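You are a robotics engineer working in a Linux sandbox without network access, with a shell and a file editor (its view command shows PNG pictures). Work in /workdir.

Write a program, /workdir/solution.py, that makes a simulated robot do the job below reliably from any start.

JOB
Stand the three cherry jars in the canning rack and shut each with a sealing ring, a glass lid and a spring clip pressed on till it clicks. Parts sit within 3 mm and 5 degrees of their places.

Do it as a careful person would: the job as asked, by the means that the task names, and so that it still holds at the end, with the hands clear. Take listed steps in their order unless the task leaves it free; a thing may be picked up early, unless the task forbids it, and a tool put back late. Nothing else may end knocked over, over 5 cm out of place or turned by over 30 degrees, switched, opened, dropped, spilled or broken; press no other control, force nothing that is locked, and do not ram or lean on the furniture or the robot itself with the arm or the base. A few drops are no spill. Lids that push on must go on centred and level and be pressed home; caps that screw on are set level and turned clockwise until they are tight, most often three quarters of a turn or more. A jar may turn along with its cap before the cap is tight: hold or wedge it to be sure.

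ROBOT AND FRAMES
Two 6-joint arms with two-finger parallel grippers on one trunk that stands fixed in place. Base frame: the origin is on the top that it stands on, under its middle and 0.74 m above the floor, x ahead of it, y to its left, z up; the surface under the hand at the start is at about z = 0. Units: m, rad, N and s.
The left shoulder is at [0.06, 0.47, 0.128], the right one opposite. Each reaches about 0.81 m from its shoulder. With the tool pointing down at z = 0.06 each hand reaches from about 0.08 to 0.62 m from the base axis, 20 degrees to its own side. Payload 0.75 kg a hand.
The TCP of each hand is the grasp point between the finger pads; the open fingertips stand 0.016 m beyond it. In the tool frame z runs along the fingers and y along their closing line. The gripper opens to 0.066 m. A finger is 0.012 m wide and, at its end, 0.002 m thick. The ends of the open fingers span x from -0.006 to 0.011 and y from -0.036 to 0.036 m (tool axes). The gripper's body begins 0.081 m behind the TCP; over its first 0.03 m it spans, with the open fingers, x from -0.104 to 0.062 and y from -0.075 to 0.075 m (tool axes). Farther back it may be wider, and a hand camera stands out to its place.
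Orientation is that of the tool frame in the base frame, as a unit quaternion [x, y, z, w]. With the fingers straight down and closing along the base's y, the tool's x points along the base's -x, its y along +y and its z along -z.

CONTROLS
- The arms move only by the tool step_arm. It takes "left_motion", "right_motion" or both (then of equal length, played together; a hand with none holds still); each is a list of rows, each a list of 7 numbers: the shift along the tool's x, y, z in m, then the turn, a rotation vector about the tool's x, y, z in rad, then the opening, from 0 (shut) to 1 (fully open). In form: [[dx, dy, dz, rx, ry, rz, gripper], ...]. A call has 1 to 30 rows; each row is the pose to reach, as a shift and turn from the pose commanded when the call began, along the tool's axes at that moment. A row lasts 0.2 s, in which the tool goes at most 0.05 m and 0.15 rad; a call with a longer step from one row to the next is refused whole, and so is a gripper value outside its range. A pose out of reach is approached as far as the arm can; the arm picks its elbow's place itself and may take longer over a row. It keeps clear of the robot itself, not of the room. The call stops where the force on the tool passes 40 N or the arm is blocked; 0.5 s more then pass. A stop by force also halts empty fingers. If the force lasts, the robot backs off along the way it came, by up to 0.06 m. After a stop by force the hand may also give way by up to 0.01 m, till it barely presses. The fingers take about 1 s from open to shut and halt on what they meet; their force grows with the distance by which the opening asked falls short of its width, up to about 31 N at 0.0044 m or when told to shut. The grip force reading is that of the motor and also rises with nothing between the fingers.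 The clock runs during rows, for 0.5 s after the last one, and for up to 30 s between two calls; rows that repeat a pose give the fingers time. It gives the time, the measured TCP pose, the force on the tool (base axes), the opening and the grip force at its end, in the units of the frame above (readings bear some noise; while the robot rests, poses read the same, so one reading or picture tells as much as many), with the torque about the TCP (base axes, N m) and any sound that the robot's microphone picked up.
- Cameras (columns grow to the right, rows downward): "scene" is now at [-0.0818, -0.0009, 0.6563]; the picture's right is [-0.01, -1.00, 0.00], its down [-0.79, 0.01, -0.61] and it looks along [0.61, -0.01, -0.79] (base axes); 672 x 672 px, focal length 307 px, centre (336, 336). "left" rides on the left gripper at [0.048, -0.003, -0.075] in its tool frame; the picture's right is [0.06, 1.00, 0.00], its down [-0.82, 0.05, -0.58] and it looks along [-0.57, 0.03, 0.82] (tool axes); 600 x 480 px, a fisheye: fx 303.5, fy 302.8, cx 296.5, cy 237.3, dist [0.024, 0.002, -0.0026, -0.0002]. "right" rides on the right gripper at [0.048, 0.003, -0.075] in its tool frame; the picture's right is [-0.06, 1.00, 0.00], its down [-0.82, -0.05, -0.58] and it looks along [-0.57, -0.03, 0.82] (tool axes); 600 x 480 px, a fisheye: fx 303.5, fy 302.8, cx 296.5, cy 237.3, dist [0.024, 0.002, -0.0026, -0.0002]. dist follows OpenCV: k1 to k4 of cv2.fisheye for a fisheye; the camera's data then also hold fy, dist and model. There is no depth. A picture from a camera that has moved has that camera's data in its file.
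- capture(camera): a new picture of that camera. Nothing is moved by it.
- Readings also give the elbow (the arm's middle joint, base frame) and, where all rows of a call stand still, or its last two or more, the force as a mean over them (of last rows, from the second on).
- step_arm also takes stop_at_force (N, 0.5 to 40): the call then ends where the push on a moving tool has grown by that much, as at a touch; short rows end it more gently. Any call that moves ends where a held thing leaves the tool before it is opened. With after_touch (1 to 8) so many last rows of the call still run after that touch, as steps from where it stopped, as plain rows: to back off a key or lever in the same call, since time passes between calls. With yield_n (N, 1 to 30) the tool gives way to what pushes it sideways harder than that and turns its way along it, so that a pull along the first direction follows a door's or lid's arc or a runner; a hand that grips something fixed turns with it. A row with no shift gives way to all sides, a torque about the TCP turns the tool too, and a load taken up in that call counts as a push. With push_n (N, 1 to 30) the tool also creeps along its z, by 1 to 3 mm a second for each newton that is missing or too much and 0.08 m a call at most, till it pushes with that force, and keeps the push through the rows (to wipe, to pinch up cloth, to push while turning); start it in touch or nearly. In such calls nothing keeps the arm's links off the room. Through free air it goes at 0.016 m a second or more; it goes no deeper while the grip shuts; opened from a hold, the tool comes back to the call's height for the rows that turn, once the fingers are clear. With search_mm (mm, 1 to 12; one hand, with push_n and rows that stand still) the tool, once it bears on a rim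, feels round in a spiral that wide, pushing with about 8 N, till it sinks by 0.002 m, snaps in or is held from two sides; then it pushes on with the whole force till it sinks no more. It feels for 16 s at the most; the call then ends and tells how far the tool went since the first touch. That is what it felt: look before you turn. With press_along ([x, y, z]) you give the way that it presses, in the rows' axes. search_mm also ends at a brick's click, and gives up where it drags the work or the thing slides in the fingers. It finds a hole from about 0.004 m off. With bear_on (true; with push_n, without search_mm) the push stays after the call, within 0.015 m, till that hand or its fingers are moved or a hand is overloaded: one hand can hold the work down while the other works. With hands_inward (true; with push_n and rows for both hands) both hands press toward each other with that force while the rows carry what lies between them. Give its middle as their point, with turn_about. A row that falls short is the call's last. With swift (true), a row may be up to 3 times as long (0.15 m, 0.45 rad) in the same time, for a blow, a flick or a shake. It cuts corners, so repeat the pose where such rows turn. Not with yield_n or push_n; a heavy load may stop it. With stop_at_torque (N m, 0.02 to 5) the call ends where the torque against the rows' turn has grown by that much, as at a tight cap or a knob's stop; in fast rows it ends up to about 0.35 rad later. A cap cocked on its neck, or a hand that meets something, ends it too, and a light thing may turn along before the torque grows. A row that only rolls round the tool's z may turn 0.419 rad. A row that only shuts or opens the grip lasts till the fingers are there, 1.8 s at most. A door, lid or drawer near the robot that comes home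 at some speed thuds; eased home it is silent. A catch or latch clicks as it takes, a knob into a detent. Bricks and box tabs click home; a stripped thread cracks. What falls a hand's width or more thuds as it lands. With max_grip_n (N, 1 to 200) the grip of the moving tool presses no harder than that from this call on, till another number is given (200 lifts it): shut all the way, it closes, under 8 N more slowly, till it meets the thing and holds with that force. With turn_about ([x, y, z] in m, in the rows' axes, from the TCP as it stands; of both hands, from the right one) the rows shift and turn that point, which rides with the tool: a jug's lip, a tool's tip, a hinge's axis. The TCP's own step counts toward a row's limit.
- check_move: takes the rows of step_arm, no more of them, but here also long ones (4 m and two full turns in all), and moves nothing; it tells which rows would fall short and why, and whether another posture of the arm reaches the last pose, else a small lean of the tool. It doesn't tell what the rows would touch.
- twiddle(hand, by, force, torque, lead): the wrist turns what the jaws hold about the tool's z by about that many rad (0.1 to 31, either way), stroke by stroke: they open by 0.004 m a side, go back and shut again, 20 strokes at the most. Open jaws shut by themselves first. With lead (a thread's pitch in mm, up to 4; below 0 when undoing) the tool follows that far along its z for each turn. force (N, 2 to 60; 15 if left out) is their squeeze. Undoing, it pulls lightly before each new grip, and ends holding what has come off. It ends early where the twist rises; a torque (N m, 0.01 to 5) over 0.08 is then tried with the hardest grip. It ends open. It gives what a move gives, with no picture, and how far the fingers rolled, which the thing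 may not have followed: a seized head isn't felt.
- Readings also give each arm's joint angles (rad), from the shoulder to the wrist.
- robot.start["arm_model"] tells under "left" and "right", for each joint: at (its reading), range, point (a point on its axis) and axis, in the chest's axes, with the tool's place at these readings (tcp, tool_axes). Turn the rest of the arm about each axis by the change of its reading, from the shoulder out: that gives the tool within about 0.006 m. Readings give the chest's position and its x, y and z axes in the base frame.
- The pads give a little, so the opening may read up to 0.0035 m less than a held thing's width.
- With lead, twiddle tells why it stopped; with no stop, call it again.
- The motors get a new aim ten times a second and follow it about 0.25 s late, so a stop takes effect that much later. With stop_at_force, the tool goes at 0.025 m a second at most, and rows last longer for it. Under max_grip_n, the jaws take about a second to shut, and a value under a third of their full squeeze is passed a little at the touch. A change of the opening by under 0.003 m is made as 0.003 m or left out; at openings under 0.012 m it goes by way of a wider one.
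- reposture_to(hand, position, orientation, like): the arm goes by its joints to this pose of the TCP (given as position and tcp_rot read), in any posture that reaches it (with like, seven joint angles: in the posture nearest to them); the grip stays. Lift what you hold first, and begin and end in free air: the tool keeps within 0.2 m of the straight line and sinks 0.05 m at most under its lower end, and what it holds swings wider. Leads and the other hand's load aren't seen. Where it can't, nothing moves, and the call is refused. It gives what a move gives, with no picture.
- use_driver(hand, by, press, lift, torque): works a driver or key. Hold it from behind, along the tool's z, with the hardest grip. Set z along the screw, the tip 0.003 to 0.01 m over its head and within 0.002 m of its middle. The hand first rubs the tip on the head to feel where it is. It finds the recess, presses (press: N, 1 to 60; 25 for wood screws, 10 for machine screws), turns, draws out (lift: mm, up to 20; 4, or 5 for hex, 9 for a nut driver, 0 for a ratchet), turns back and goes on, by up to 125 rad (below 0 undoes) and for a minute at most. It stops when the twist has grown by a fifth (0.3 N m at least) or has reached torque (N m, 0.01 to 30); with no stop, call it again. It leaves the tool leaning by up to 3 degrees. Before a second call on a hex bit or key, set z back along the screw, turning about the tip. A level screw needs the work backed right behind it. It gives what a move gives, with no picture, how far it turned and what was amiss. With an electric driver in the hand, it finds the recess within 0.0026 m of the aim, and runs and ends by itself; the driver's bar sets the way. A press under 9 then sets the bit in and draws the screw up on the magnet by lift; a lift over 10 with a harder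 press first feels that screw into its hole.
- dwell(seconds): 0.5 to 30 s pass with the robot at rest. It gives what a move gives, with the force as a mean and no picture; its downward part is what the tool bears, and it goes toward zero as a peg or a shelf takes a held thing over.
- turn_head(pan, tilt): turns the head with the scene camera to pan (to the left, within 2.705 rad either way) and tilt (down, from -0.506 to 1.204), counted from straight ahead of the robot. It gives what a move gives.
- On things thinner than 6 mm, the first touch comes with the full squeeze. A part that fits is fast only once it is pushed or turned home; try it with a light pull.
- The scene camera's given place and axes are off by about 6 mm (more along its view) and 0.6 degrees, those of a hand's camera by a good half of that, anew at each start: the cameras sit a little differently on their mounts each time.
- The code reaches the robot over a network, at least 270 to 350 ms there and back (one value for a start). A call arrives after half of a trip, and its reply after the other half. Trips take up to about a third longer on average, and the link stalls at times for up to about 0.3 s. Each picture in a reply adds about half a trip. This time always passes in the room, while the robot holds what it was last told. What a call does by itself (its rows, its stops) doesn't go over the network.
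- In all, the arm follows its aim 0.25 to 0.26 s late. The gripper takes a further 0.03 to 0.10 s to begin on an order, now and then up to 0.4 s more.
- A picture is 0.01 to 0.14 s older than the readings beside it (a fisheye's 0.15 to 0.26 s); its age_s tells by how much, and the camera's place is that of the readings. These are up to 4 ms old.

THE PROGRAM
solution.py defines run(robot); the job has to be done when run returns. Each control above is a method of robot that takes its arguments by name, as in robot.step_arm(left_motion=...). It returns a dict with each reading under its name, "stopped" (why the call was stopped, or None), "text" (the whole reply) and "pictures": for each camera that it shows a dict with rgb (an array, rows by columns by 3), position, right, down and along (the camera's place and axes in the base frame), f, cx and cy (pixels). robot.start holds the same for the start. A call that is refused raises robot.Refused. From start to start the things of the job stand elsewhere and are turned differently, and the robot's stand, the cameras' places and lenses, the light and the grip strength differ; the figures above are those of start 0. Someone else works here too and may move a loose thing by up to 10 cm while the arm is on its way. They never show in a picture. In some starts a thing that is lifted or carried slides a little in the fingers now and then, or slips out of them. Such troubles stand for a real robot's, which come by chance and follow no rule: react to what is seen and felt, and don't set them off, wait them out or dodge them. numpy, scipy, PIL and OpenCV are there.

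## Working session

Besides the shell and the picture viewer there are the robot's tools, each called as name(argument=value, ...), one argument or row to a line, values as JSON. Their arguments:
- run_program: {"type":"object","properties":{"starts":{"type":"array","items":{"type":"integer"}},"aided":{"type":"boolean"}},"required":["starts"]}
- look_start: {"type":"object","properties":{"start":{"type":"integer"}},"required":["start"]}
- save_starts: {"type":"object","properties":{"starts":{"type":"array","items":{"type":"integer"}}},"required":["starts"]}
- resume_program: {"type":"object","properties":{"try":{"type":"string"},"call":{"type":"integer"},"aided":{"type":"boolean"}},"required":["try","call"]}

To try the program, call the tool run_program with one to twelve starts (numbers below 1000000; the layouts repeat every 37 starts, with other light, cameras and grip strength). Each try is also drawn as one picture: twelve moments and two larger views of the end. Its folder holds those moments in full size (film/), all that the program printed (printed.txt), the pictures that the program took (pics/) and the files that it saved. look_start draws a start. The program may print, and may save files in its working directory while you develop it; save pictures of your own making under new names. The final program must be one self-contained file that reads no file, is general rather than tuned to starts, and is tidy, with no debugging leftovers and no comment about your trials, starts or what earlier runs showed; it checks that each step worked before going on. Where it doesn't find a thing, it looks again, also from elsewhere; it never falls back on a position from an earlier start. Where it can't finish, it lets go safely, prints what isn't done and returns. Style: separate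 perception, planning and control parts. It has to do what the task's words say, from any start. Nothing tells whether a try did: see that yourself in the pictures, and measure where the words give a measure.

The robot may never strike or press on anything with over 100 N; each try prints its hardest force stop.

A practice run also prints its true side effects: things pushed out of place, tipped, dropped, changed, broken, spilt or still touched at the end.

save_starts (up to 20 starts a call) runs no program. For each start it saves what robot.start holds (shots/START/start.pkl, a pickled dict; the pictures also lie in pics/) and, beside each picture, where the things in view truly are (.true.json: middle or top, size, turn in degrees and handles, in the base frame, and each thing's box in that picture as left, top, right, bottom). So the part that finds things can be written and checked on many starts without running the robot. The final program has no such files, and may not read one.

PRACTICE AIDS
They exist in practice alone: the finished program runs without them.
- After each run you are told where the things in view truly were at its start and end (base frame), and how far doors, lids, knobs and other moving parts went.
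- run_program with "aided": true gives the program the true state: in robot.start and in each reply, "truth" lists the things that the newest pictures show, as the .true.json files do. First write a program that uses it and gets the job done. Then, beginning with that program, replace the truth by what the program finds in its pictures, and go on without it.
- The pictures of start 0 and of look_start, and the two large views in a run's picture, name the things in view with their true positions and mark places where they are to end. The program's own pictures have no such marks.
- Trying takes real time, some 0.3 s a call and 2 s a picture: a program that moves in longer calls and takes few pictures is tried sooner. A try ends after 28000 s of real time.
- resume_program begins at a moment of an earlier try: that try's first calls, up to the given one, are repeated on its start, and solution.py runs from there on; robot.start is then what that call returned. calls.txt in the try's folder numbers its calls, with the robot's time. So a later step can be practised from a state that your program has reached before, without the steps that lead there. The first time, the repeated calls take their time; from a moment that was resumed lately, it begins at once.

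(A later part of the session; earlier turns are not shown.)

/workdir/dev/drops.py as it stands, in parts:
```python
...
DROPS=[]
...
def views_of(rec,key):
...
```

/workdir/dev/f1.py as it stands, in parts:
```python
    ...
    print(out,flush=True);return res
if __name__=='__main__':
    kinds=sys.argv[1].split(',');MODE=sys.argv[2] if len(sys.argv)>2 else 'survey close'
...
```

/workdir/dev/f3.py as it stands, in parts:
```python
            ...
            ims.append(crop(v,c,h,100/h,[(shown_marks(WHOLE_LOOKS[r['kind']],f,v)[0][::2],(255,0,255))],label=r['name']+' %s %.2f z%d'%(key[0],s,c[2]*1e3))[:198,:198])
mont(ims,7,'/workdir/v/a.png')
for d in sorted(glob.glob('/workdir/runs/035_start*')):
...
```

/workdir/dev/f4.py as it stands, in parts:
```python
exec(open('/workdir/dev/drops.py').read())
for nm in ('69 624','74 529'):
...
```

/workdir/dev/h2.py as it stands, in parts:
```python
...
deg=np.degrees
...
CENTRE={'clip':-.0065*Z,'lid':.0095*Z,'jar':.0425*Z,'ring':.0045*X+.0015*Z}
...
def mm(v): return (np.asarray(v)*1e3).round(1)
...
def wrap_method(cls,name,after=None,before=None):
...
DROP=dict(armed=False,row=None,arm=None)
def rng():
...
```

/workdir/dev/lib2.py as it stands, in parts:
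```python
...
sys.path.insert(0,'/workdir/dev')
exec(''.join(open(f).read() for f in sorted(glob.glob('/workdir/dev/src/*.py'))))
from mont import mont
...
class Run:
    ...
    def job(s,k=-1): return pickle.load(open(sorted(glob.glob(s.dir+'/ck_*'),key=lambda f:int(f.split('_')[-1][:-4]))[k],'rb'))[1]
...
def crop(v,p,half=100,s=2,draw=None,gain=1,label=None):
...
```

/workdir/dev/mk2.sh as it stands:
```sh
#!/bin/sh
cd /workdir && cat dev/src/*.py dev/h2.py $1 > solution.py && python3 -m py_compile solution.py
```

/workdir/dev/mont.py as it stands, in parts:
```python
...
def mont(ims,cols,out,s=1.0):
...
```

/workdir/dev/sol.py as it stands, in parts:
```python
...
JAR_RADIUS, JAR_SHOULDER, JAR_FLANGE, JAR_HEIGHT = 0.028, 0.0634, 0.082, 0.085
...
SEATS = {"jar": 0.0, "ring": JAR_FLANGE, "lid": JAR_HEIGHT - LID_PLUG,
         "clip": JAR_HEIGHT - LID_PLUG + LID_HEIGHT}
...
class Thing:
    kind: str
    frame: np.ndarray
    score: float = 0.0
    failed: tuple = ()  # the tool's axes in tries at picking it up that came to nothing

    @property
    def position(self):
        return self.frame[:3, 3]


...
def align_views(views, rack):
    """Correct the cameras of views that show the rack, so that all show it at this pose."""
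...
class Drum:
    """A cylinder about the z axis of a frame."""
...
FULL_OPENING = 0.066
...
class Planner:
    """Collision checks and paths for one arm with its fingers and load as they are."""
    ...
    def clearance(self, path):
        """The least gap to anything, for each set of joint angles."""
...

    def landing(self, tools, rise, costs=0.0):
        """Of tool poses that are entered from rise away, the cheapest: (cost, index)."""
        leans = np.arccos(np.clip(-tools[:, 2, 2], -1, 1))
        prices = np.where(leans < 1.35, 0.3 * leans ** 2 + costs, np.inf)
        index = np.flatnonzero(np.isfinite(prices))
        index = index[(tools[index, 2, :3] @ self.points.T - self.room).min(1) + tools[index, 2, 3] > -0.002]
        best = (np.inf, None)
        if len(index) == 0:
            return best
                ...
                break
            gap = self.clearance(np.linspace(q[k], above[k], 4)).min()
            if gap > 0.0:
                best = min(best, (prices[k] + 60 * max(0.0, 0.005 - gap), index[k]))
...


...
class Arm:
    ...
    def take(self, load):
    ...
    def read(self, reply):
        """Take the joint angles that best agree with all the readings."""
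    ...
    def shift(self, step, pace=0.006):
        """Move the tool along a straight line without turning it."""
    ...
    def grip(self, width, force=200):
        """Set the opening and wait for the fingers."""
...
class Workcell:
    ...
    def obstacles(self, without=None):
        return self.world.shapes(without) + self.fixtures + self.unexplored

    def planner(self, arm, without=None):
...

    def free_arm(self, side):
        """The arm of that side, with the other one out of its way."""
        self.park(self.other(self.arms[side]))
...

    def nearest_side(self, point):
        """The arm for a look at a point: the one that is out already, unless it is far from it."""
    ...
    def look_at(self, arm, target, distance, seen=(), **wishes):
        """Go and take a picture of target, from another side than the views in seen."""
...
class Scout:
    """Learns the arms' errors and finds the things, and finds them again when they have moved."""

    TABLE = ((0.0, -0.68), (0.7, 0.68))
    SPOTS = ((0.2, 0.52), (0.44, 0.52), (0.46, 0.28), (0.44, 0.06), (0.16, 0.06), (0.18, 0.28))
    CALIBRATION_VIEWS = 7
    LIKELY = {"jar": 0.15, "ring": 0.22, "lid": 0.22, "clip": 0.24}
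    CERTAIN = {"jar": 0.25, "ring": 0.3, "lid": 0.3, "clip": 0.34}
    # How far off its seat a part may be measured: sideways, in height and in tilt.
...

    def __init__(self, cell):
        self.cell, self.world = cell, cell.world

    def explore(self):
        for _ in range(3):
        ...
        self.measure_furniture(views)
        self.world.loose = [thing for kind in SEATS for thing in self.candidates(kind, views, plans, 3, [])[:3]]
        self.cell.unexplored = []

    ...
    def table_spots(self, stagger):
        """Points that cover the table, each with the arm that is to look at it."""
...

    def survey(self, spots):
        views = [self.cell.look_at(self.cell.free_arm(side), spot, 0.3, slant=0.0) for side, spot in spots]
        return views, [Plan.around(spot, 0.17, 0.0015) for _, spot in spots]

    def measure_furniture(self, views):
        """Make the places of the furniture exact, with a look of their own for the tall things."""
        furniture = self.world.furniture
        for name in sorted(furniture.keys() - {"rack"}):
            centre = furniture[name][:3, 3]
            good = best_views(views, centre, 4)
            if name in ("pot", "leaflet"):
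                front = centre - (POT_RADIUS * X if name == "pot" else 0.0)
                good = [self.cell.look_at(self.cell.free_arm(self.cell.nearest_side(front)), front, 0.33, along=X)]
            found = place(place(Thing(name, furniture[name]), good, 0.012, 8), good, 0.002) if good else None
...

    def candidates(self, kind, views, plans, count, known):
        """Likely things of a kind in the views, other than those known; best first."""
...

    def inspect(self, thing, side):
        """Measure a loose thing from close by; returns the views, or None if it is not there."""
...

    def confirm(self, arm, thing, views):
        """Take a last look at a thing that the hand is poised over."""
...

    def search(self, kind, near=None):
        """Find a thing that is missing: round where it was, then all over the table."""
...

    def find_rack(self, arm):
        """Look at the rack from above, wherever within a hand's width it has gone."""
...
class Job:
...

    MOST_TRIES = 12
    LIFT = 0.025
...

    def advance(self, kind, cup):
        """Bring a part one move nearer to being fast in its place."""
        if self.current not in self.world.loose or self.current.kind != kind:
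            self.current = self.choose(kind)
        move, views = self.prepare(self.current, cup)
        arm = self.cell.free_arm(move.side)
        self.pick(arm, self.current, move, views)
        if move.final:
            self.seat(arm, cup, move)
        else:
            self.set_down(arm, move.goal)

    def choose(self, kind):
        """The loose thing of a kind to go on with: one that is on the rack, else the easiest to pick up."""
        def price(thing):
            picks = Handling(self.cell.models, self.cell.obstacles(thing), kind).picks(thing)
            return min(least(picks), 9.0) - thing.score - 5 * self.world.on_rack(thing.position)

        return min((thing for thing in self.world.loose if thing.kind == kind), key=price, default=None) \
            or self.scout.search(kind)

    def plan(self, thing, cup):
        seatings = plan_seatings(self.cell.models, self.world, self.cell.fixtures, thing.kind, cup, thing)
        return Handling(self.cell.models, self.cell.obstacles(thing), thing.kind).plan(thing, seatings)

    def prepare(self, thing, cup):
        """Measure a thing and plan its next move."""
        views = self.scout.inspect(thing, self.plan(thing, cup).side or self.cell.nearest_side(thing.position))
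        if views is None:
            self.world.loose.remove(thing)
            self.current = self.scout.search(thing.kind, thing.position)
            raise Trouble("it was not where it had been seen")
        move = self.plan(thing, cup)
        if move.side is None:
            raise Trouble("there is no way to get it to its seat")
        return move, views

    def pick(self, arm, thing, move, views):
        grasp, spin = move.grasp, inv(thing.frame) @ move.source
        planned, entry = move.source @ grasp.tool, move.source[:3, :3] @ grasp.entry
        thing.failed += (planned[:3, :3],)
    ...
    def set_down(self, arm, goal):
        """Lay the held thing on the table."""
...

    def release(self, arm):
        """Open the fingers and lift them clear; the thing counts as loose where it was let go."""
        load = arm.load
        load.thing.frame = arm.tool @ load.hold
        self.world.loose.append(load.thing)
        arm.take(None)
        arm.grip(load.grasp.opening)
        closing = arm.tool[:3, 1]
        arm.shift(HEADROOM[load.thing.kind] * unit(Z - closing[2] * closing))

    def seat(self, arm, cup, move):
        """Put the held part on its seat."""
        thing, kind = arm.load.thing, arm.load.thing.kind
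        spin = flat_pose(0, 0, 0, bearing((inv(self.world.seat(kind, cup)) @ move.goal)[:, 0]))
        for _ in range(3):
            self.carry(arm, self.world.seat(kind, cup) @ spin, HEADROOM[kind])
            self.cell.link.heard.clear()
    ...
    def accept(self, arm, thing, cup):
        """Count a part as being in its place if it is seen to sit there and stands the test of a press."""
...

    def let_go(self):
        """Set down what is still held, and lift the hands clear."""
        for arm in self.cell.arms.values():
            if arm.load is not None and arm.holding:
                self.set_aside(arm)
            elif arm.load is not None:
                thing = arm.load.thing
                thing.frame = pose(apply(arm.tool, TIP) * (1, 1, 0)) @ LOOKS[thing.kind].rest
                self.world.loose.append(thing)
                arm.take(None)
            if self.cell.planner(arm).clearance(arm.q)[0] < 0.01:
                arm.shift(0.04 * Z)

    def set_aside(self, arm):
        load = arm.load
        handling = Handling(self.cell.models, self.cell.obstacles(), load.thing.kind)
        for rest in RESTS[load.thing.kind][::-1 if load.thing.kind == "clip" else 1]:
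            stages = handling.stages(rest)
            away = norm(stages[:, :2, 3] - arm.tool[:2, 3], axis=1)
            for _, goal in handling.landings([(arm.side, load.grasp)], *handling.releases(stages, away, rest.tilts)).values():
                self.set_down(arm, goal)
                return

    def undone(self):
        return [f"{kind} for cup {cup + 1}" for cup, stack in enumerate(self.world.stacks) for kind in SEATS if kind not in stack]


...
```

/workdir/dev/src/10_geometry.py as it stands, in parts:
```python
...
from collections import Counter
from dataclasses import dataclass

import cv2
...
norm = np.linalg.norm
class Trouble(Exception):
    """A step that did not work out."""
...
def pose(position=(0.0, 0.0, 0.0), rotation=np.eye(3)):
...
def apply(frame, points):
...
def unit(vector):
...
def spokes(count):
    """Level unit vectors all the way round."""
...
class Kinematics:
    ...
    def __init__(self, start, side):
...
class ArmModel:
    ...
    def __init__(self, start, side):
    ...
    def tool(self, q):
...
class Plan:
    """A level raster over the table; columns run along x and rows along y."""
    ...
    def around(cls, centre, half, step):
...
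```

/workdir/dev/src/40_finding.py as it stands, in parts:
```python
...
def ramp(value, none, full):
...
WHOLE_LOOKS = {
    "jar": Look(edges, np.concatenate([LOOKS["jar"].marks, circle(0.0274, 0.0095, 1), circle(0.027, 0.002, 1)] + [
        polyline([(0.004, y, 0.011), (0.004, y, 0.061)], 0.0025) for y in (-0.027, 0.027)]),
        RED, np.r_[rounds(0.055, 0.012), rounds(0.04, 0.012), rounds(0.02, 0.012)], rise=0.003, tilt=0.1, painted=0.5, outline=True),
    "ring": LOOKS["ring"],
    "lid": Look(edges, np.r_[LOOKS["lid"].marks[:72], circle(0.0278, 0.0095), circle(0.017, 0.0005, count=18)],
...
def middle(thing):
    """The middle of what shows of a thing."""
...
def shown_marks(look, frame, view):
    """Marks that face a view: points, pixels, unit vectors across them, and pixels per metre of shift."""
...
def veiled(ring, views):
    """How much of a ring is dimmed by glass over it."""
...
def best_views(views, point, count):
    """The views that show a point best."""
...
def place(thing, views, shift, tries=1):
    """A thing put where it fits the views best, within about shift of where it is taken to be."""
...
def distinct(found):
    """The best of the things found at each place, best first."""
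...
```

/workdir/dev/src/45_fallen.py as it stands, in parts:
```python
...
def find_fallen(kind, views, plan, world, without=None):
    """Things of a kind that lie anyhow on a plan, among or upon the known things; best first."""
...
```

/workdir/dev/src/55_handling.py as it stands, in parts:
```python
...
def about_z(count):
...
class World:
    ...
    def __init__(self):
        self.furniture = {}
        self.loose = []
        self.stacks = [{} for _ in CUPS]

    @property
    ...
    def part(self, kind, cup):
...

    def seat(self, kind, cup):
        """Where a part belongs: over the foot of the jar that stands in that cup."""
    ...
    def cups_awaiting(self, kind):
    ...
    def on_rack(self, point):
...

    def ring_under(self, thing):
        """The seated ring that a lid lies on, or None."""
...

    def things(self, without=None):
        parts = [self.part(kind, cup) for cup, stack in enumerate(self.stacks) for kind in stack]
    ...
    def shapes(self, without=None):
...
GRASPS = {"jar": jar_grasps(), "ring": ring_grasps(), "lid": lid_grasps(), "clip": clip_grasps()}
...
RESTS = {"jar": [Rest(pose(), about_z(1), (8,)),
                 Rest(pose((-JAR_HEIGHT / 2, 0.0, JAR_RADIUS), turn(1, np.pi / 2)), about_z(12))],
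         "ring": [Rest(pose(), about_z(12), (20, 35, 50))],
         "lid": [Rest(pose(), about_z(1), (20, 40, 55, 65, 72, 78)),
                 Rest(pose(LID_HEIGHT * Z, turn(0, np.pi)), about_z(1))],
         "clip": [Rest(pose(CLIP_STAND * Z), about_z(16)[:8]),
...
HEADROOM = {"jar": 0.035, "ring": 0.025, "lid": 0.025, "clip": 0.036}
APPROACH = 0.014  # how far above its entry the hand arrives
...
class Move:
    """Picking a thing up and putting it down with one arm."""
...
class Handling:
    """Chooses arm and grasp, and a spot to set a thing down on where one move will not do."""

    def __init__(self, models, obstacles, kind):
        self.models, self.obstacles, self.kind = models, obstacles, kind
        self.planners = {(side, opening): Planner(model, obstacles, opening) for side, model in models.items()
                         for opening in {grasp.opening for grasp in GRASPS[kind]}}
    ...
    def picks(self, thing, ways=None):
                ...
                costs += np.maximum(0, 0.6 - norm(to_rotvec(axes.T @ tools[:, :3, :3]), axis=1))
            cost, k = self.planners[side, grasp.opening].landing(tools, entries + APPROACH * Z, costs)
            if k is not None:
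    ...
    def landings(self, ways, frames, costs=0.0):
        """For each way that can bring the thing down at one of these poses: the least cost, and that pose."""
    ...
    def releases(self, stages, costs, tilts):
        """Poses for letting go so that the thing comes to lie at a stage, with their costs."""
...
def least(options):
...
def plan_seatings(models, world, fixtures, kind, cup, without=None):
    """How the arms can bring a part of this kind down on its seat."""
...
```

```bash
cd /workdir && cat > dev/ed.py <<'E'
import glob,atexit,sys
_S={f:open(f).read() for f in sorted(glob.glob('/workdir/dev/src/*.py'))}
def _f(a):
    F=[f for f,s in _S.items() for _ in range(s.count(a))]
    if len(F)!=1: print('EDIT FAILED (%d matches):'%len(F),a[:90]);return None
    return F[0]
def _w(f,s): _S[f]=s;open(f,'w').write(s)
def sub(a,b):
    f=_f(a)
    if f: _w(f,_S[f].replace(a,b))
def between(a,b,new):
    f=_f(a)
    if f: s=_S[f];i=s.index(a);j=s.index(b,i) if b else len(s);_w(f,s[:i]+new+s[j:])
E
python3 - <<'E'
exec(open('/workdir/dev/ed.py').read())
sub('''    failed: tuple = ()''','''    guessed: bool = False  # whether it is still unsure which way up it lies
    failed: tuple = ()''')
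sub('''        self.loose = []
''','''        self.loose = []
        self.missing = None  # a thing that has to be sought, at the place where it was last
''')
between('    def ring_under(','    def things(','''    def seats_near(self, thing, reach):
        """The cups that await a thing's kind and whose seat for it lies within reach, seen from above."""
        return [cup for cup in self.cups_awaiting(thing.kind) if thing.position[2] > SEATS[thing.kind]
                and norm((self.seat(thing.kind, cup)[:3, 3] - thing.position)[:2]) < reach]

    def ring_under(self, thing):
        """The seated ring that a lid lies squarely on, or None."""
        return next((self.part("ring", cup) for cup in self.seats_near(thing, 0.003) if thing.kind == "lid"), None)

''')
sub('''        return self.world.shapes(without) + self.fixtures + self.unexplored
''','''        shapes, missing = self.world.shapes(without) + self.fixtures + self.unexplored, self.world.missing
        if missing is not None:
            shapes.append(Drum(pose(missing.position * (1, 1, 0)), 0.14, 0.0, JAR_HEIGHT if missing.kind == "jar" else 0.04))
        return shapes
''')
sub('''    def free_arm(self, side):
''','''    def open_hand(self, arm):
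        """Take the fingers out of the camera's way, if there is room for that."""
        if arm.opening < FULL_OPENING and Planner(arm.model, self.obstacles()).clearance(arm.q)[0] > 0.005:
            arm.grip(FULL_OPENING)

    def free_arm(self, side):
''')
sub('''    SPOTS = ((0.2, 0.52), (0.44, 0.52), (0.46, 0.28), (0.44, 0.06), (0.16, 0.06), (0.18, 0.28))
''','''    SPOTS = ((0.22, 0.53), (0.44, 0.52), (0.5, 0.28), (0.44, 0.06), (0.18, 0.06), (0.09, 0.22), (0.26, 0.3))
    STAGGERS = (0.04, -0.04, 0.0, 0.08, -0.08)
''')
sub('"lid": 0.3, "clip": 0.34}','"lid": 0.28, "clip": 0.3}')
sub('''        self.cell, self.world = cell, cell.world
''','''        self.cell, self.world = cell, cell.world
        self.fruitless = Counter()
''')
sub('''        self.world.loose = [thing for kind in SEATS for thing in self.candidates(kind, views, plans, 3, [])[:3]]
''','''        found = {kind: self.candidates(kind, views, plans, 3, []) for kind in SEATS}
        found["jar"] = distinct(found["jar"] + [Thing("jar", jar.frame, jar.score / 2) for jar in self.world.loose])
        self.world.loose = [thing for things in found.values() for thing in things[:3]]
''')
between('    def survey(','    def measure_furniture(','''    def survey(self, spots):
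        """Views of those spots that can be looked at, and the plans that they cover."""
        views, plans = [], []
        for side, spot in spots:
            with suppress(Trouble):
                self.cell.open_hand(self.cell.arms[side])
                views.append(self.cell.look_at(self.cell.free_arm(side), spot, 0.3, slant=0.0))
                plans.append(Plan.around(spot, 0.17, 0.0015))
        if not views:
            raise Trouble("the hands can't look round")
        return views, plans

''')
sub('from dataclasses import dataclass\n','from contextlib import suppress\nfrom dataclasses import dataclass\n')
between('    def inspect(','    def confirm(','''    def fallen(self, kind, views, plan, without=None):
        """Likely things of a kind that lie anyhow on a plan, other than those known; best first."""
        known = [middle(thing) for thing in self.world.things(without) if thing.kind == kind]
        return [thing for thing in find_fallen(kind, views, plan, self.world, without)
                if thing.score > 0.75 * self.LIKELY[kind] and all(norm(middle(thing) - other) > 0.025 for other in known)]

    def inspect(self, thing, side):
        """Measure a loose thing from close by; returns the views, or None if it is not there."""
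        arm, views = self.cell.free_arm(side), []
        for _ in range(3):
            views.append(self.cell.look_at(arm, middle(thing), 0.17, views))
            if len(views) > 1 + thing.guessed:
                found = self.measure(thing, views)
                if found.score > self.CERTAIN[thing.kind]:
                    thing.frame, thing.score, thing.guessed = found.frame, found.score, False
                    return views
        return None

    def measure(self, thing, views):
        """The thing as the views show it, at or near the place where it is taken to be."""
        align_views(views, self.world.rack)
        kind, options = thing.kind, [self.fitted(thing, views)]
        if thing.guessed or options[0].score < 1.3 * self.CERTAIN[kind]:
            plan, others = Plan.around(middle(thing), 0.04, 0.001), [other for other in self.world.loose if other is not thing]
            guesses = self.fallen(kind, views, plan, thing)[:1] + self.candidates(kind, views, [plan] * len(views), 1, others)[:1]
            guesses += [Thing(kind, self.world.seat(kind, cup) @ spin) for cup in self.world.seats_near(thing, 0.04)
                        for spin in about_z(9 if kind == "clip" else 1)]
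            options = options[thing.guessed:] + [self.fitted(guess, views) for guess in guesses]
        return max(options, key=by_score, default=Thing(kind, thing.frame))

    def fitted(self, thing, views):
        ring = self.world.ring_under(thing)
        if ring is not None:
            # The ring shows more plainly than the glass over it, so the lid is known by veiling the ring.
            return Thing("lid", thing.frame, ramp(veiled(ring, views), 0.6, 0.8) * 0.5)
        rough = place(thing, views, 0.002, 9)
        return max(place(rough, views, 0.001, 7), rough, key=by_score)

''')
between('    def search(','    def find_rack(','''    def search(self, kind):
        """Find a thing that is missing, and count it among the loose ones."""
        try:
            for thing in self.hints(kind) if self.fruitless[kind] < len(self.STAGGERS) else []:
                thing.guessed = True
                self.world.loose.append(thing)
                with suppress(Trouble):
                    if self.inspect(thing, self.cell.nearest_side(thing.position)):
                        return thing
                self.world.loose.remove(thing)
        finally:
            self.world.missing = None
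        self.fruitless[kind] += 1
        raise Trouble(f"no {kind} is to be found")

    def hints(self, kind):
        """Guesses at a missing thing: on a seat under the place where it was last, round that, then anywhere."""
        last = self.world.missing
        if last is not None:
            yield from (Thing(kind, self.world.seat(kind, cup)) for cup in self.world.seats_near(last, 0.06))
            side, foot = self.cell.nearest_side(last.position), last.position * (1, 1, 0)
            views, plans = self.survey([(side, foot + 0.05 * step) for step in spokes(3)])
            align_views(views, self.world.rack)
            yield from distinct(self.candidates(kind, views, plans, 2, self.world.loose)
                                + self.fallen(kind, views, Plan.around(foot, 0.14, 0.005)))[:3]
        views, plans = self.survey(self.table_spots(self.STAGGERS[self.fruitless[kind]]))
        found = self.candidates(kind, views, plans, 2, self.world.loose)
        for view, plan in zip(views, plans):
            found += self.fallen(kind, best_views(views, np.r_[plan.xy.mean((0, 1)), 0.0], 3) or [view], plan)
        yield from distinct(found)[:4]

''')
sub('MOST_TRIES = 12','MOST_TRIES = 15')
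between('    def advance(','    def pick(','''    def advance(self, kind, cup):
        """Bring a part one move nearer to being fast in its place."""
        if self.world.missing is not None or all(thing.kind != kind for thing in self.world.loose):
            self.recover(kind if self.world.missing is None else self.world.missing.kind)
            return
        if self.current not in self.world.loose or self.current.kind != kind:
            self.current = self.choose(kind)
        move, views = self.prepare(self.current, cup)
        arm = self.cell.free_arm(move.side)
        self.pick(arm, self.current, move, views)
        if move.final:
            self.seat(arm, cup, move)
        else:
            self.set_down(arm, move.goal)

    def recover(self, kind):
        """Find a missing part; one that has fallen squarely on to a seat may stay there."""
        self.current = thing = self.scout.search(kind)
        for cup in self.world.seats_near(thing, 0.004):
            self.accept(self.cell.free_arm(self.cell.nearest_side(thing.position)), thing, cup)

    def choose(self, kind):
        """The loose thing of a kind to go on with: one that is on the rack, else the easiest to pick up."""
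        def price(thing):
            picks = Handling(self.cell.models, self.cell.obstacles(thing), kind).picks(thing)
            return min(least(picks), 9.0) - thing.score - 5 * self.world.on_rack(thing.position)

        return min((thing for thing in self.world.loose if thing.kind == kind), key=price)

    def plan(self, thing, cup):
        """The next move with a thing; where nothing else will do, the fingers may graze what is round it."""
        seatings = plan_seatings(self.cell.models, self.world, self.cell.fixtures, thing.kind, cup, thing)
        moves = (Handling(self.cell.models, self.cell.obstacles(thing), thing.kind, graze).plan(thing, seatings)
                 for graze in (0.0, 0.002, 0.004))
        return next((move for move in moves if move.side is not None), Move())

    def prepare(self, thing, cup):
        """Measure a thing and plan its next move."""
        views = self.scout.inspect(thing, self.plan(thing, cup).side or self.cell.nearest_side(thing.position))
        if views is None:
            self.world.loose.remove(thing)
            self.world.missing = thing
            raise Trouble("it is not where it was seen")
        move = self.plan(thing, cup)
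        if move.side is None:
            self.current = None
            raise Trouble("there is no way to get it to its seat")
        return move, views

''')
between('    def release(','    def seat(','''    def release(self, arm):
        """Open the fingers and lift them clear; the thing counts as loose there, or as missing if it had gone."""
        load = arm.load
        load.thing.frame = arm.tool @ load.hold
        if arm.holding:
            self.world.loose.append(load.thing)
        else:
            self.world.missing = load.thing
        arm.take(None)
        arm.grip(load.grasp.opening)
        closing = arm.tool[:3, 1]
        arm.shift(HEADROOM[load.thing.kind] * unit(Z - closing[2] * closing))
        if self.world.missing is load.thing:
            raise Trouble("it has fallen")

''')
between('    def let_go(','    def undone(','''    def let_go(self):
        """Set down what is still held, and lift the hands clear."""
        for arm in self.cell.arms.values():
            if arm.load is not None and arm.holding:
                self.set_aside(arm)
            elif arm.load is not None:
                self.release(arm)
            if self.cell.planner(arm).clearance(arm.q)[0] < 0.01:
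                with suppress(Trouble):
                    arm.shift(0.04 * Z)

    def set_aside(self, arm):
        """Lay the held thing on a free spot or, failing that, back where it was."""
        load = arm.load
        handling = Handling(self.cell.models, self.cell.obstacles(), load.thing.kind)
        for rest in RESTS[load.thing.kind][::-1 if load.thing.kind == "clip" else 1]:
            stages = handling.stages(rest)
            away = norm(stages[:, :2, 3] - arm.tool[:2, 3], axis=1)
            for _, goal in handling.landings([(arm.side, load.grasp)], *handling.releases(stages, away, rest.tilts)).values():
                with suppress(Trouble):
                    self.set_down(arm, goal)
                if arm.load is None or not arm.holding:
                    return
        self.set_down(arm, load.thing.frame)

''')
sub('''    def __init__(self, models, obstacles, kind):
        self.models, self.obstacles, self.kind = models, obstacles, kind
''','''    def __init__(self, models, obstacles, kind, graze=0.0):
        self.models, self.obstacles, self.kind, self.graze = models, obstacles, kind, graze
''')
sub('landing(tools, entries + APPROACH * Z, costs)','landing(tools, entries + APPROACH * Z, costs, self.graze)')
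sub('''    def landing(self, tools, rise, costs=0.0):
        """Of tool poses that are entered from rise away, the cheapest: (cost, index)."""''','''    def landing(self, tools, rise, costs=0.0, graze=0.0):
        """Of tool poses that are entered from rise away, the cheapest that cuts into nothing by over graze: (cost, index)."""''')
sub('+ tools[index, 2, 3] > -0.002]','+ tools[index, 2, 3] > -0.002 - graze]')
sub('            if gap > 0.0:','            if gap > -graze:')
sub('''            if arm.load is not None and arm.holding:
                self.set_aside(arm)
            elif arm.load is not None:
''','''            if arm.load is not None and arm.holding:
                self.set_aside(arm)
            if arm.load is not None:
''')
E
sh dev/mk2.sh; cd dev; cat > f5.py <<'E'
exec(open('/workdir/dev/drops.py').read())
import time,multiprocessing as mp
cv2.setNumThreads(1)
def one(k):
    r=DROPS[k];W=r['W'];J=r['R'].job();cell=J.cell;cell.world=J.world=W;S=J.scout=Scout(cell);kind=r['kind'];t0=time.time()
    W.loose=[t for t in W.loose if t.kind!=kind or norm(middle(t)-r['c'])>.03]
    th=Thing(kind,pose(r['c']+[.008,-.006,0]-CENTRE[kind]),guessed=True);W.loose.append(th)
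    f=S.measure(th,views_of(r,'close'));th.frame=f.frame;t1=time.time()
    out=r['name'].ljust(12)+'T%3d z%3d | %.2f e%2.0f t%3.0f'%(r['truth']['tilt'],r['c'][2]*1e3,f.score,1e3*norm(apply(f.frame,CENTRE[kind])-r['c']),deg(np.arccos(f.frame[2,2])))
    cups=W.cups_awaiting(kind)
    if cups:
        m=J.plan(th,cups[0]);out+=' seat%s'%W.seats_near(th,.004)
        out+=' NO WAY' if m.side is None else ' %s g%d %s cost %.1f goal tilt %.0f'%(m.side[0],GRASPS[kind].index(m.grasp),'final' if m.final else 'stage',m.cost,deg(np.arccos(np.clip(m.goal[2,2],-1,1))))
    print(out,'%.0f+%.0fs'%(t1-t0,time.time()-t1),flush=True)
if __name__=='__main__':
    with mp.Pool(2) as P: P.map(one,[k for k,r in enumerate(DROPS) if r['kind'] in sys.argv[1] or r['name'][:6].replace(' ','-') in sys.argv[1]],1)
E
OMP_NUM_THREADS=1 timeout 575 python3 f5.py jar,ring,lid,clip | sort -k3,3
```

```text
69 624 clip T  0 z100 | 0.39 e 1 t  1 seat[1] NO WAY 16+0s
69 742 clip T 90 z  7 | 0.56 e 2 t 90 seat[] NO WAY 9+1s
69 792 clip T 90 z  7 | 0.60 e 2 t 91 seat[] r g30 stage cost 2.0 goal tilt 90 11+9s
74 469 clip T 99 z 11 | 0.60 e 2 t 99 seat[] l g47 stage cost 2.8 goal tilt 90 10+10s
74 529 clip T  0 z100 | 0.32 e 1 t  1 seat[2] l g3 final cost 0.3 goal tilt 0 15+0s
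74 685 clip T 90 z  7 | 0.54 e23 t 90 seat[] l g7 stage cost 1.5 goal tilt 0 9+2s
63 113 jar  T  0 z 52 | 0.51 e 0 t  0 seat[2] NO WAY 14+4s
63 308 jar  T 98 z 43 | 0.34 e 1 t 97 seat[] l g19 stage cost 3.9 goal tilt 90 14+5s
64 214 jar  T 89 z 28 | 0.37 e 1 t 88 seat[] NO WAY 12+1s
65 157 jar  T  0 z 52 | 0.49 e 1 t  0 seat[2] NO WAY 14+3s
65 353 jar  T 89 z 28 | 0.37 e 2 t 89 seat[] l g16 stage cost 3.2 goal tilt 90 14+5s
66 113 jar  T 88 z 27 | 0.38 e 1 t 88 seat[] NO WAY 12+1s
66 183 jar  T 88 z 27 | 0.40 e 2 t 88 seat[] NO WAY 12+1s
67 180 jar  T  0 z 42 | 0.57 e 0 t  0 seat[] NO WAY 13+3s
68 112 jar  T 88 z 27 | 0.38 e 2 t 87 seat[] l g14 stage cost 1.9 goal tilt 0 14+5s
68 182 jar  T 89 z 28 | 0.35 e 2 t 89 seat[] l g13 stage cost 1.9 goal tilt 0 13+4s
69 112 jar  T 89 z 28 | 0.38 e 2 t 89 seat[] NO WAY 12+1s
69 216 jar  T  0 z 52 | 0.47 e 1 t  0 seat[2] NO WAY 13+4s
70 125 jar  T  0 z 72 | 0.49 e 0 t  0 seat[] NO WAY 14+5s
70 195 jar  T 90 z 27 | 0.47 e 0 t 90 seat[] NO WAY 12+1s
71 113 jar  T  0 z 42 | 0.55 e 1 t  0 seat[] NO WAY 13+3s
72 112 jar  T  0 z 42 | 0.55 e 2 t  0 seat[] l g0 final cost 0.0 goal tilt 0 13+1s
72 180 jar  T 88 z 27 | 0.41 e 1 t 88 seat[] l g12 stage cost 1.9 goal tilt 0 11+4s
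74 177 jar  T 88 z 27 | 0.32 e 1 t 88 seat[] l g13 stage cost 2.0 goal tilt 0 14+5s
66 328 lid  T 20 z103 | 0.52 e 1 t 19 seat[] NO WAY 11+2s
66 365 lid  T  0 z 10 | 0.53 e 1 t  1 seat[] NO WAY 11+3s
67 319 lid  T  0 z105 | 0.44 e114 t174 seat[] NO WAY 9+2s
67 357 lid  T 90 z 28 | 0.53 e52 t133 seat[] r g28 stage cost 4.6 goal tilt 40 11+5s
68 324 lid  T  0 z 96 | 0.50 e 1 t  0 seat[2] r g3 final cost 0.1 goal tilt 0 9+1s
68 361 lid  T  0 z 18 | 0.44 e 2 t  0 seat[] r g4 final cost 0.1 goal tilt 0 12+0s
69 355 lid  T  0 z 10 | 0.60 e 3 t  0 seat[] NO WAY 7+2s
69 411 lid  T  0 z 10 | 0.56 e 2 t  1 seat[] NO WAY 9+2s
70 335 lid  T  0 z 10 | 0.59 e 1 t  1 seat[] NO WAY 11+2s
70 373 lid  T  0 z 96 | 0.50 e 9 t  4 seat[2] NO WAY 11+4s
71 444 lid  T  0 z105 | 0.54 e 1 t  1 seat[] NO WAY 10+3s
71 482 lid  T 32 z105 | 0.50 e15 t  0 seat[2] NO WAY 9+2s
72 323 lid  T 26 z 16 | 0.51 e 5 t 25 seat[] r g1 final cost 0.1 goal tilt 0 9+0s
72 360 lid  T  0 z 10 | 0.46 e 3 t  2 seat[] r g0 final cost 0.0 goal tilt 0 11+1s
73 308 lid  T180 z 20 | 0.44 e 1 t179 seat[] NO WAY 10+4s
73 347 lid  T  0 z105 | 0.51 e 1 t  1 seat[] NO WAY 11+5s
74 332 lid  T  0 z 10 | 0.52 e 1 t  0 seat[] r g3 final cost 0.2 goal tilt 0 11+1s
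74 369 lid  T  0 z 10 | 0.57 e 2 t  1 seat[] r g1 final cost 0.0 goal tilt 0 10+1s
64 253 ring T  0 z 94 | 0.80 e 1 t  0 seat[1] r g11 final cost 1.1 goal tilt 0 13+3s
66 221 ring T169 z  8 | 0.78 e 1 t 11 seat[] NO WAY 13+2s
66 259 ring T 33 z 18 | 0.79 e 1 t 33 seat[] NO WAY 10+2s
67 219 ring T180 z 12 | 0.76 e 1 t  0 seat[] NO WAY 12+2s
68 220 ring T 30 z 17 | 0.78 e 2 t 30 seat[] r g2 final cost 0.3 goal tilt 0 13+1s
68 258 ring T 16 z 18 | 0.79 e 2 t 15 seat[] r g13 final cost 1.0 goal tilt 0 12+1s
69 254 ring T  0 z 10 | 0.80 e 2 t  1 seat[] r g10 final cost 1.1 goal tilt 0 13+2s
69 291 ring T  0 z 10 | 0.81 e 3 t  0 seat[] r g2 final cost 0.7 goal tilt 0 11+2s
70 233 ring T  0 z  2 | 0.79 e 0 t  0 seat[] r g0 final cost 0.4 goal tilt 0 12+2s
70 271 ring T  0 z 10 | 0.77 e 1 t  0 seat[] r g6 final cost 1.1 goal tilt 0 12+3s
71 339 ring T  0 z 10 | 0.79 e 1 t  1 seat[] r g10 final cost 1.2 goal tilt 0 12+1s
71 377 ring T  0 z 10 | 0.79 e 1 t  1 seat[] r g10 final cost 1.2 goal tilt 0 11+1s
72 219 ring T 10 z  7 | 0.80 e 1 t  9 seat[] r g11 final cost 1.0 goal tilt 0 13+3s
72 256 ring T  0 z 10 | 0.79 e 2 t  0 seat[] r g1 final cost 0.4 goal tilt 0 9+2s
73 210 ring T 18 z 11 | 0.82 e 1 t 17 seat[] NO WAY 13+3s
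74 216 ring T 38 z 28 | 0.76 e 1 t 38 seat[] NO WAY 11+2s
```

```bash
cd /workdir/dev && python3 - <<'E'
s=open('f5.py').read()
s=s.replace("S=J.scout=Scout(cell);","cell.unexplored=[];S=J.scout=Scout(cell);")
s=s.replace("    f=S.measure(th,views_of(r,'close'));","    fn='/tmp/f5_%d.pkl'%k\n    if len(sys.argv)>2 or not os.path.exists(fn): f=S.measure(th,views_of(r,'close'));pickle.dump((f.frame,f.score),open(fn,'wb'))\n    f=Thing(kind,*pickle.load(open(fn,'rb')));").replace("import time,","import os,time,")
open('f5.py','w').write(s)
E
OMP_NUM_THREADS=1 timeout 575 python3 f5.py jar,ring,lid,clip | sort -k3,3 | grep -E "NO WAY|e[0-9]{2}|stage"
```

```text
69 742 clip T 90 z  7 | 0.56 e 2 t 90 seat[] r g7 stage cost 1.3 goal tilt 0 12+5s
69 792 clip T 90 z  7 | 0.60 e 2 t 91 seat[] r g13 stage cost 2.5 goal tilt 90 12+11s
74 469 clip T 99 z 11 | 0.60 e 2 t 99 seat[] l g47 stage cost 2.8 goal tilt 90 11+11s
74 685 clip T 90 z  7 | 0.54 e23 t 90 seat[] l g7 stage cost 1.5 goal tilt 0 10+3s
63 308 jar  T 98 z 43 | 0.34 e 1 t 97 seat[] l g14 stage cost 2.3 goal tilt 0 12+4s
64 214 jar  T 89 z 28 | 0.37 e 1 t 88 seat[] l g13 stage cost 2.1 goal tilt 0 11+6s
65 353 jar  T 89 z 28 | 0.37 e 2 t 89 seat[] l g16 stage cost 3.2 goal tilt 90 11+4s
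66 113 jar  T 88 z 27 | 0.38 e 1 t 88 seat[] l g11 stage cost 1.9 goal tilt 0 12+8s
66 183 jar  T 88 z 27 | 0.40 e 2 t 88 seat[] l g13 stage cost 1.9 goal tilt 0 12+4s
68 112 jar  T 88 z 27 | 0.38 e 2 t 87 seat[] l g14 stage cost 1.9 goal tilt 0 14+6s
68 182 jar  T 89 z 28 | 0.35 e 2 t 89 seat[] l g13 stage cost 1.9 goal tilt 0 11+4s
69 112 jar  T 89 z 28 | 0.38 e 2 t 89 seat[] r g12 stage cost 2.0 goal tilt 0 11+5s
70 195 jar  T 90 z 27 | 0.47 e 0 t 90 seat[] l g13 stage cost 2.0 goal tilt 0 13+4s
72 180 jar  T 88 z 27 | 0.41 e 1 t 88 seat[] l g12 stage cost 1.9 goal tilt 0 14+7s
74 177 jar  T 88 z 27 | 0.32 e 1 t 88 seat[] l g13 stage cost 2.0 goal tilt 0 12+5s
67 319 lid  T  0 z105 | 0.44 e114 t174 seat[] NO WAY 11+2s
67 357 lid  T 90 z 28 | 0.53 e52 t133 seat[] r g28 stage cost 4.6 goal tilt 40 13+7s
71 482 lid  T 32 z105 | 0.50 e15 t  0 seat[2] r g1 final cost 0.1 goal tilt 0 11+1s
73 308 lid  T180 z 20 | 0.44 e 1 t179 seat[] l g16 stage cost 6.2 goal tilt 78 12+9s
74 216 ring T 38 z 28 | 0.76 e 1 t 38 seat[] NO WAY 11+2s
```

```bash
cd /workdir/dev && cat > f6.py <<'E'
exec(open('/workdir/dev/drops.py').read())
ims=[]
for nm in sys.argv[1].split(','):
    k=next(k for k,r in enumerate(DROPS) if r['name'].startswith(nm.replace('-',' ')));r=DROPS[k];f,s=pickle.load(open('/tmp/f5_%d.pkl'%k,'rb'));print(nm,mm(r['c']),mm(f[:3,3]),[mm(t.position) for t in r['W'].loose if t.kind==r['kind']])
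    for v in views_of(r,'close')[:int(sys.argv[2])]:
        h=float(sys.argv[3])*300/norm(v.eye-r['c']);ims.append(crop(v,r['c'],h,125/h,[(shown_marks(WHOLE_LOOKS[r['kind']],f,v)[0],(255,0,255))],label=r['name'])[:248,:248])
mont(ims,6,'/workdir/v/a.png')
E
python3 f6.py 67-319,67-357,70-373 3 .09
```

```text
67-319 [450.5  42.8 105. ] [421.3 -15.3  20.4] [array([ 513.7, -280.4,   -0.3]), array([ 502.6, -411. ,   -4.1])]
67-357 [485.8  -5.4  28. ] [449.5 -41.2  28.8] [array([ 502.6, -411. ,   -4.1])]
70-373 [300.3  29.5  96. ] [300.5  29.   95.4] [array([429.1,  -3.1,  -0.3])]
```

View /workdir/v/a.png

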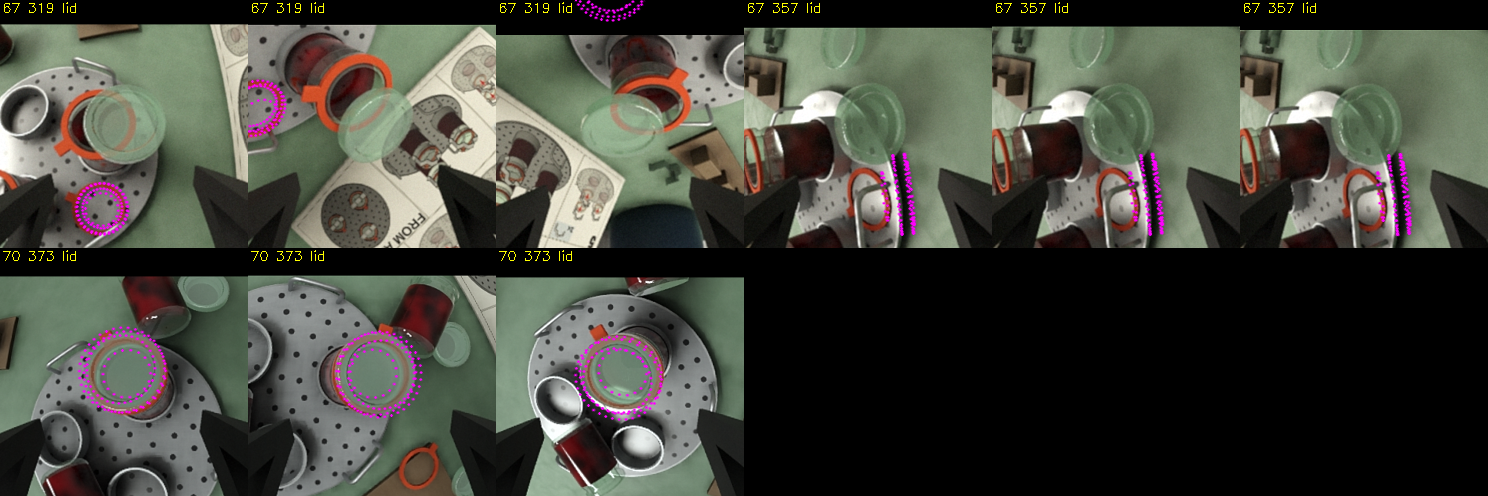

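```bash
cd /workdir && python3 - <<'E'
exec(open('/workdir/dev/ed.py').read())
between('''            guesses = self.fallen(kind, views, plan, thing)[:1]''','''            options = options[thing.guessed:]''','''            guesses = [Thing(kind, self.world.seat(kind, cup) @ spin) for cup in self.world.seats_near(thing, 0.04)
                       for spin in about_z(9 if kind == "clip" else 1)]
            guesses += self.fallen(kind, views, plan, thing)[:1] + self.candidates(kind, views, [plan] * len(views), 1, others)[:1]
''')
E
cat > dev/x31.py <<'E'
CAP=1500
PD=dict(jar=.22,ring=.15,lid=.28,clip=.13);NDROP=Counter()
def maybe(arm,corners,pace=.04):
    if arm.load is not None:
        k=arm.load.thing.kind
        if NDROP[k]<1+(k=='clip') and sum(NDROP.values())<4 and rng().uniform()<PD[k]: DROP['armed']=True;NDROP[k]+=1;print('inject',k)
wrap_method(Arm,'travel',before=maybe)
E
sh dev/mk2.sh dev/x31.py
```

```text
(no output)
```

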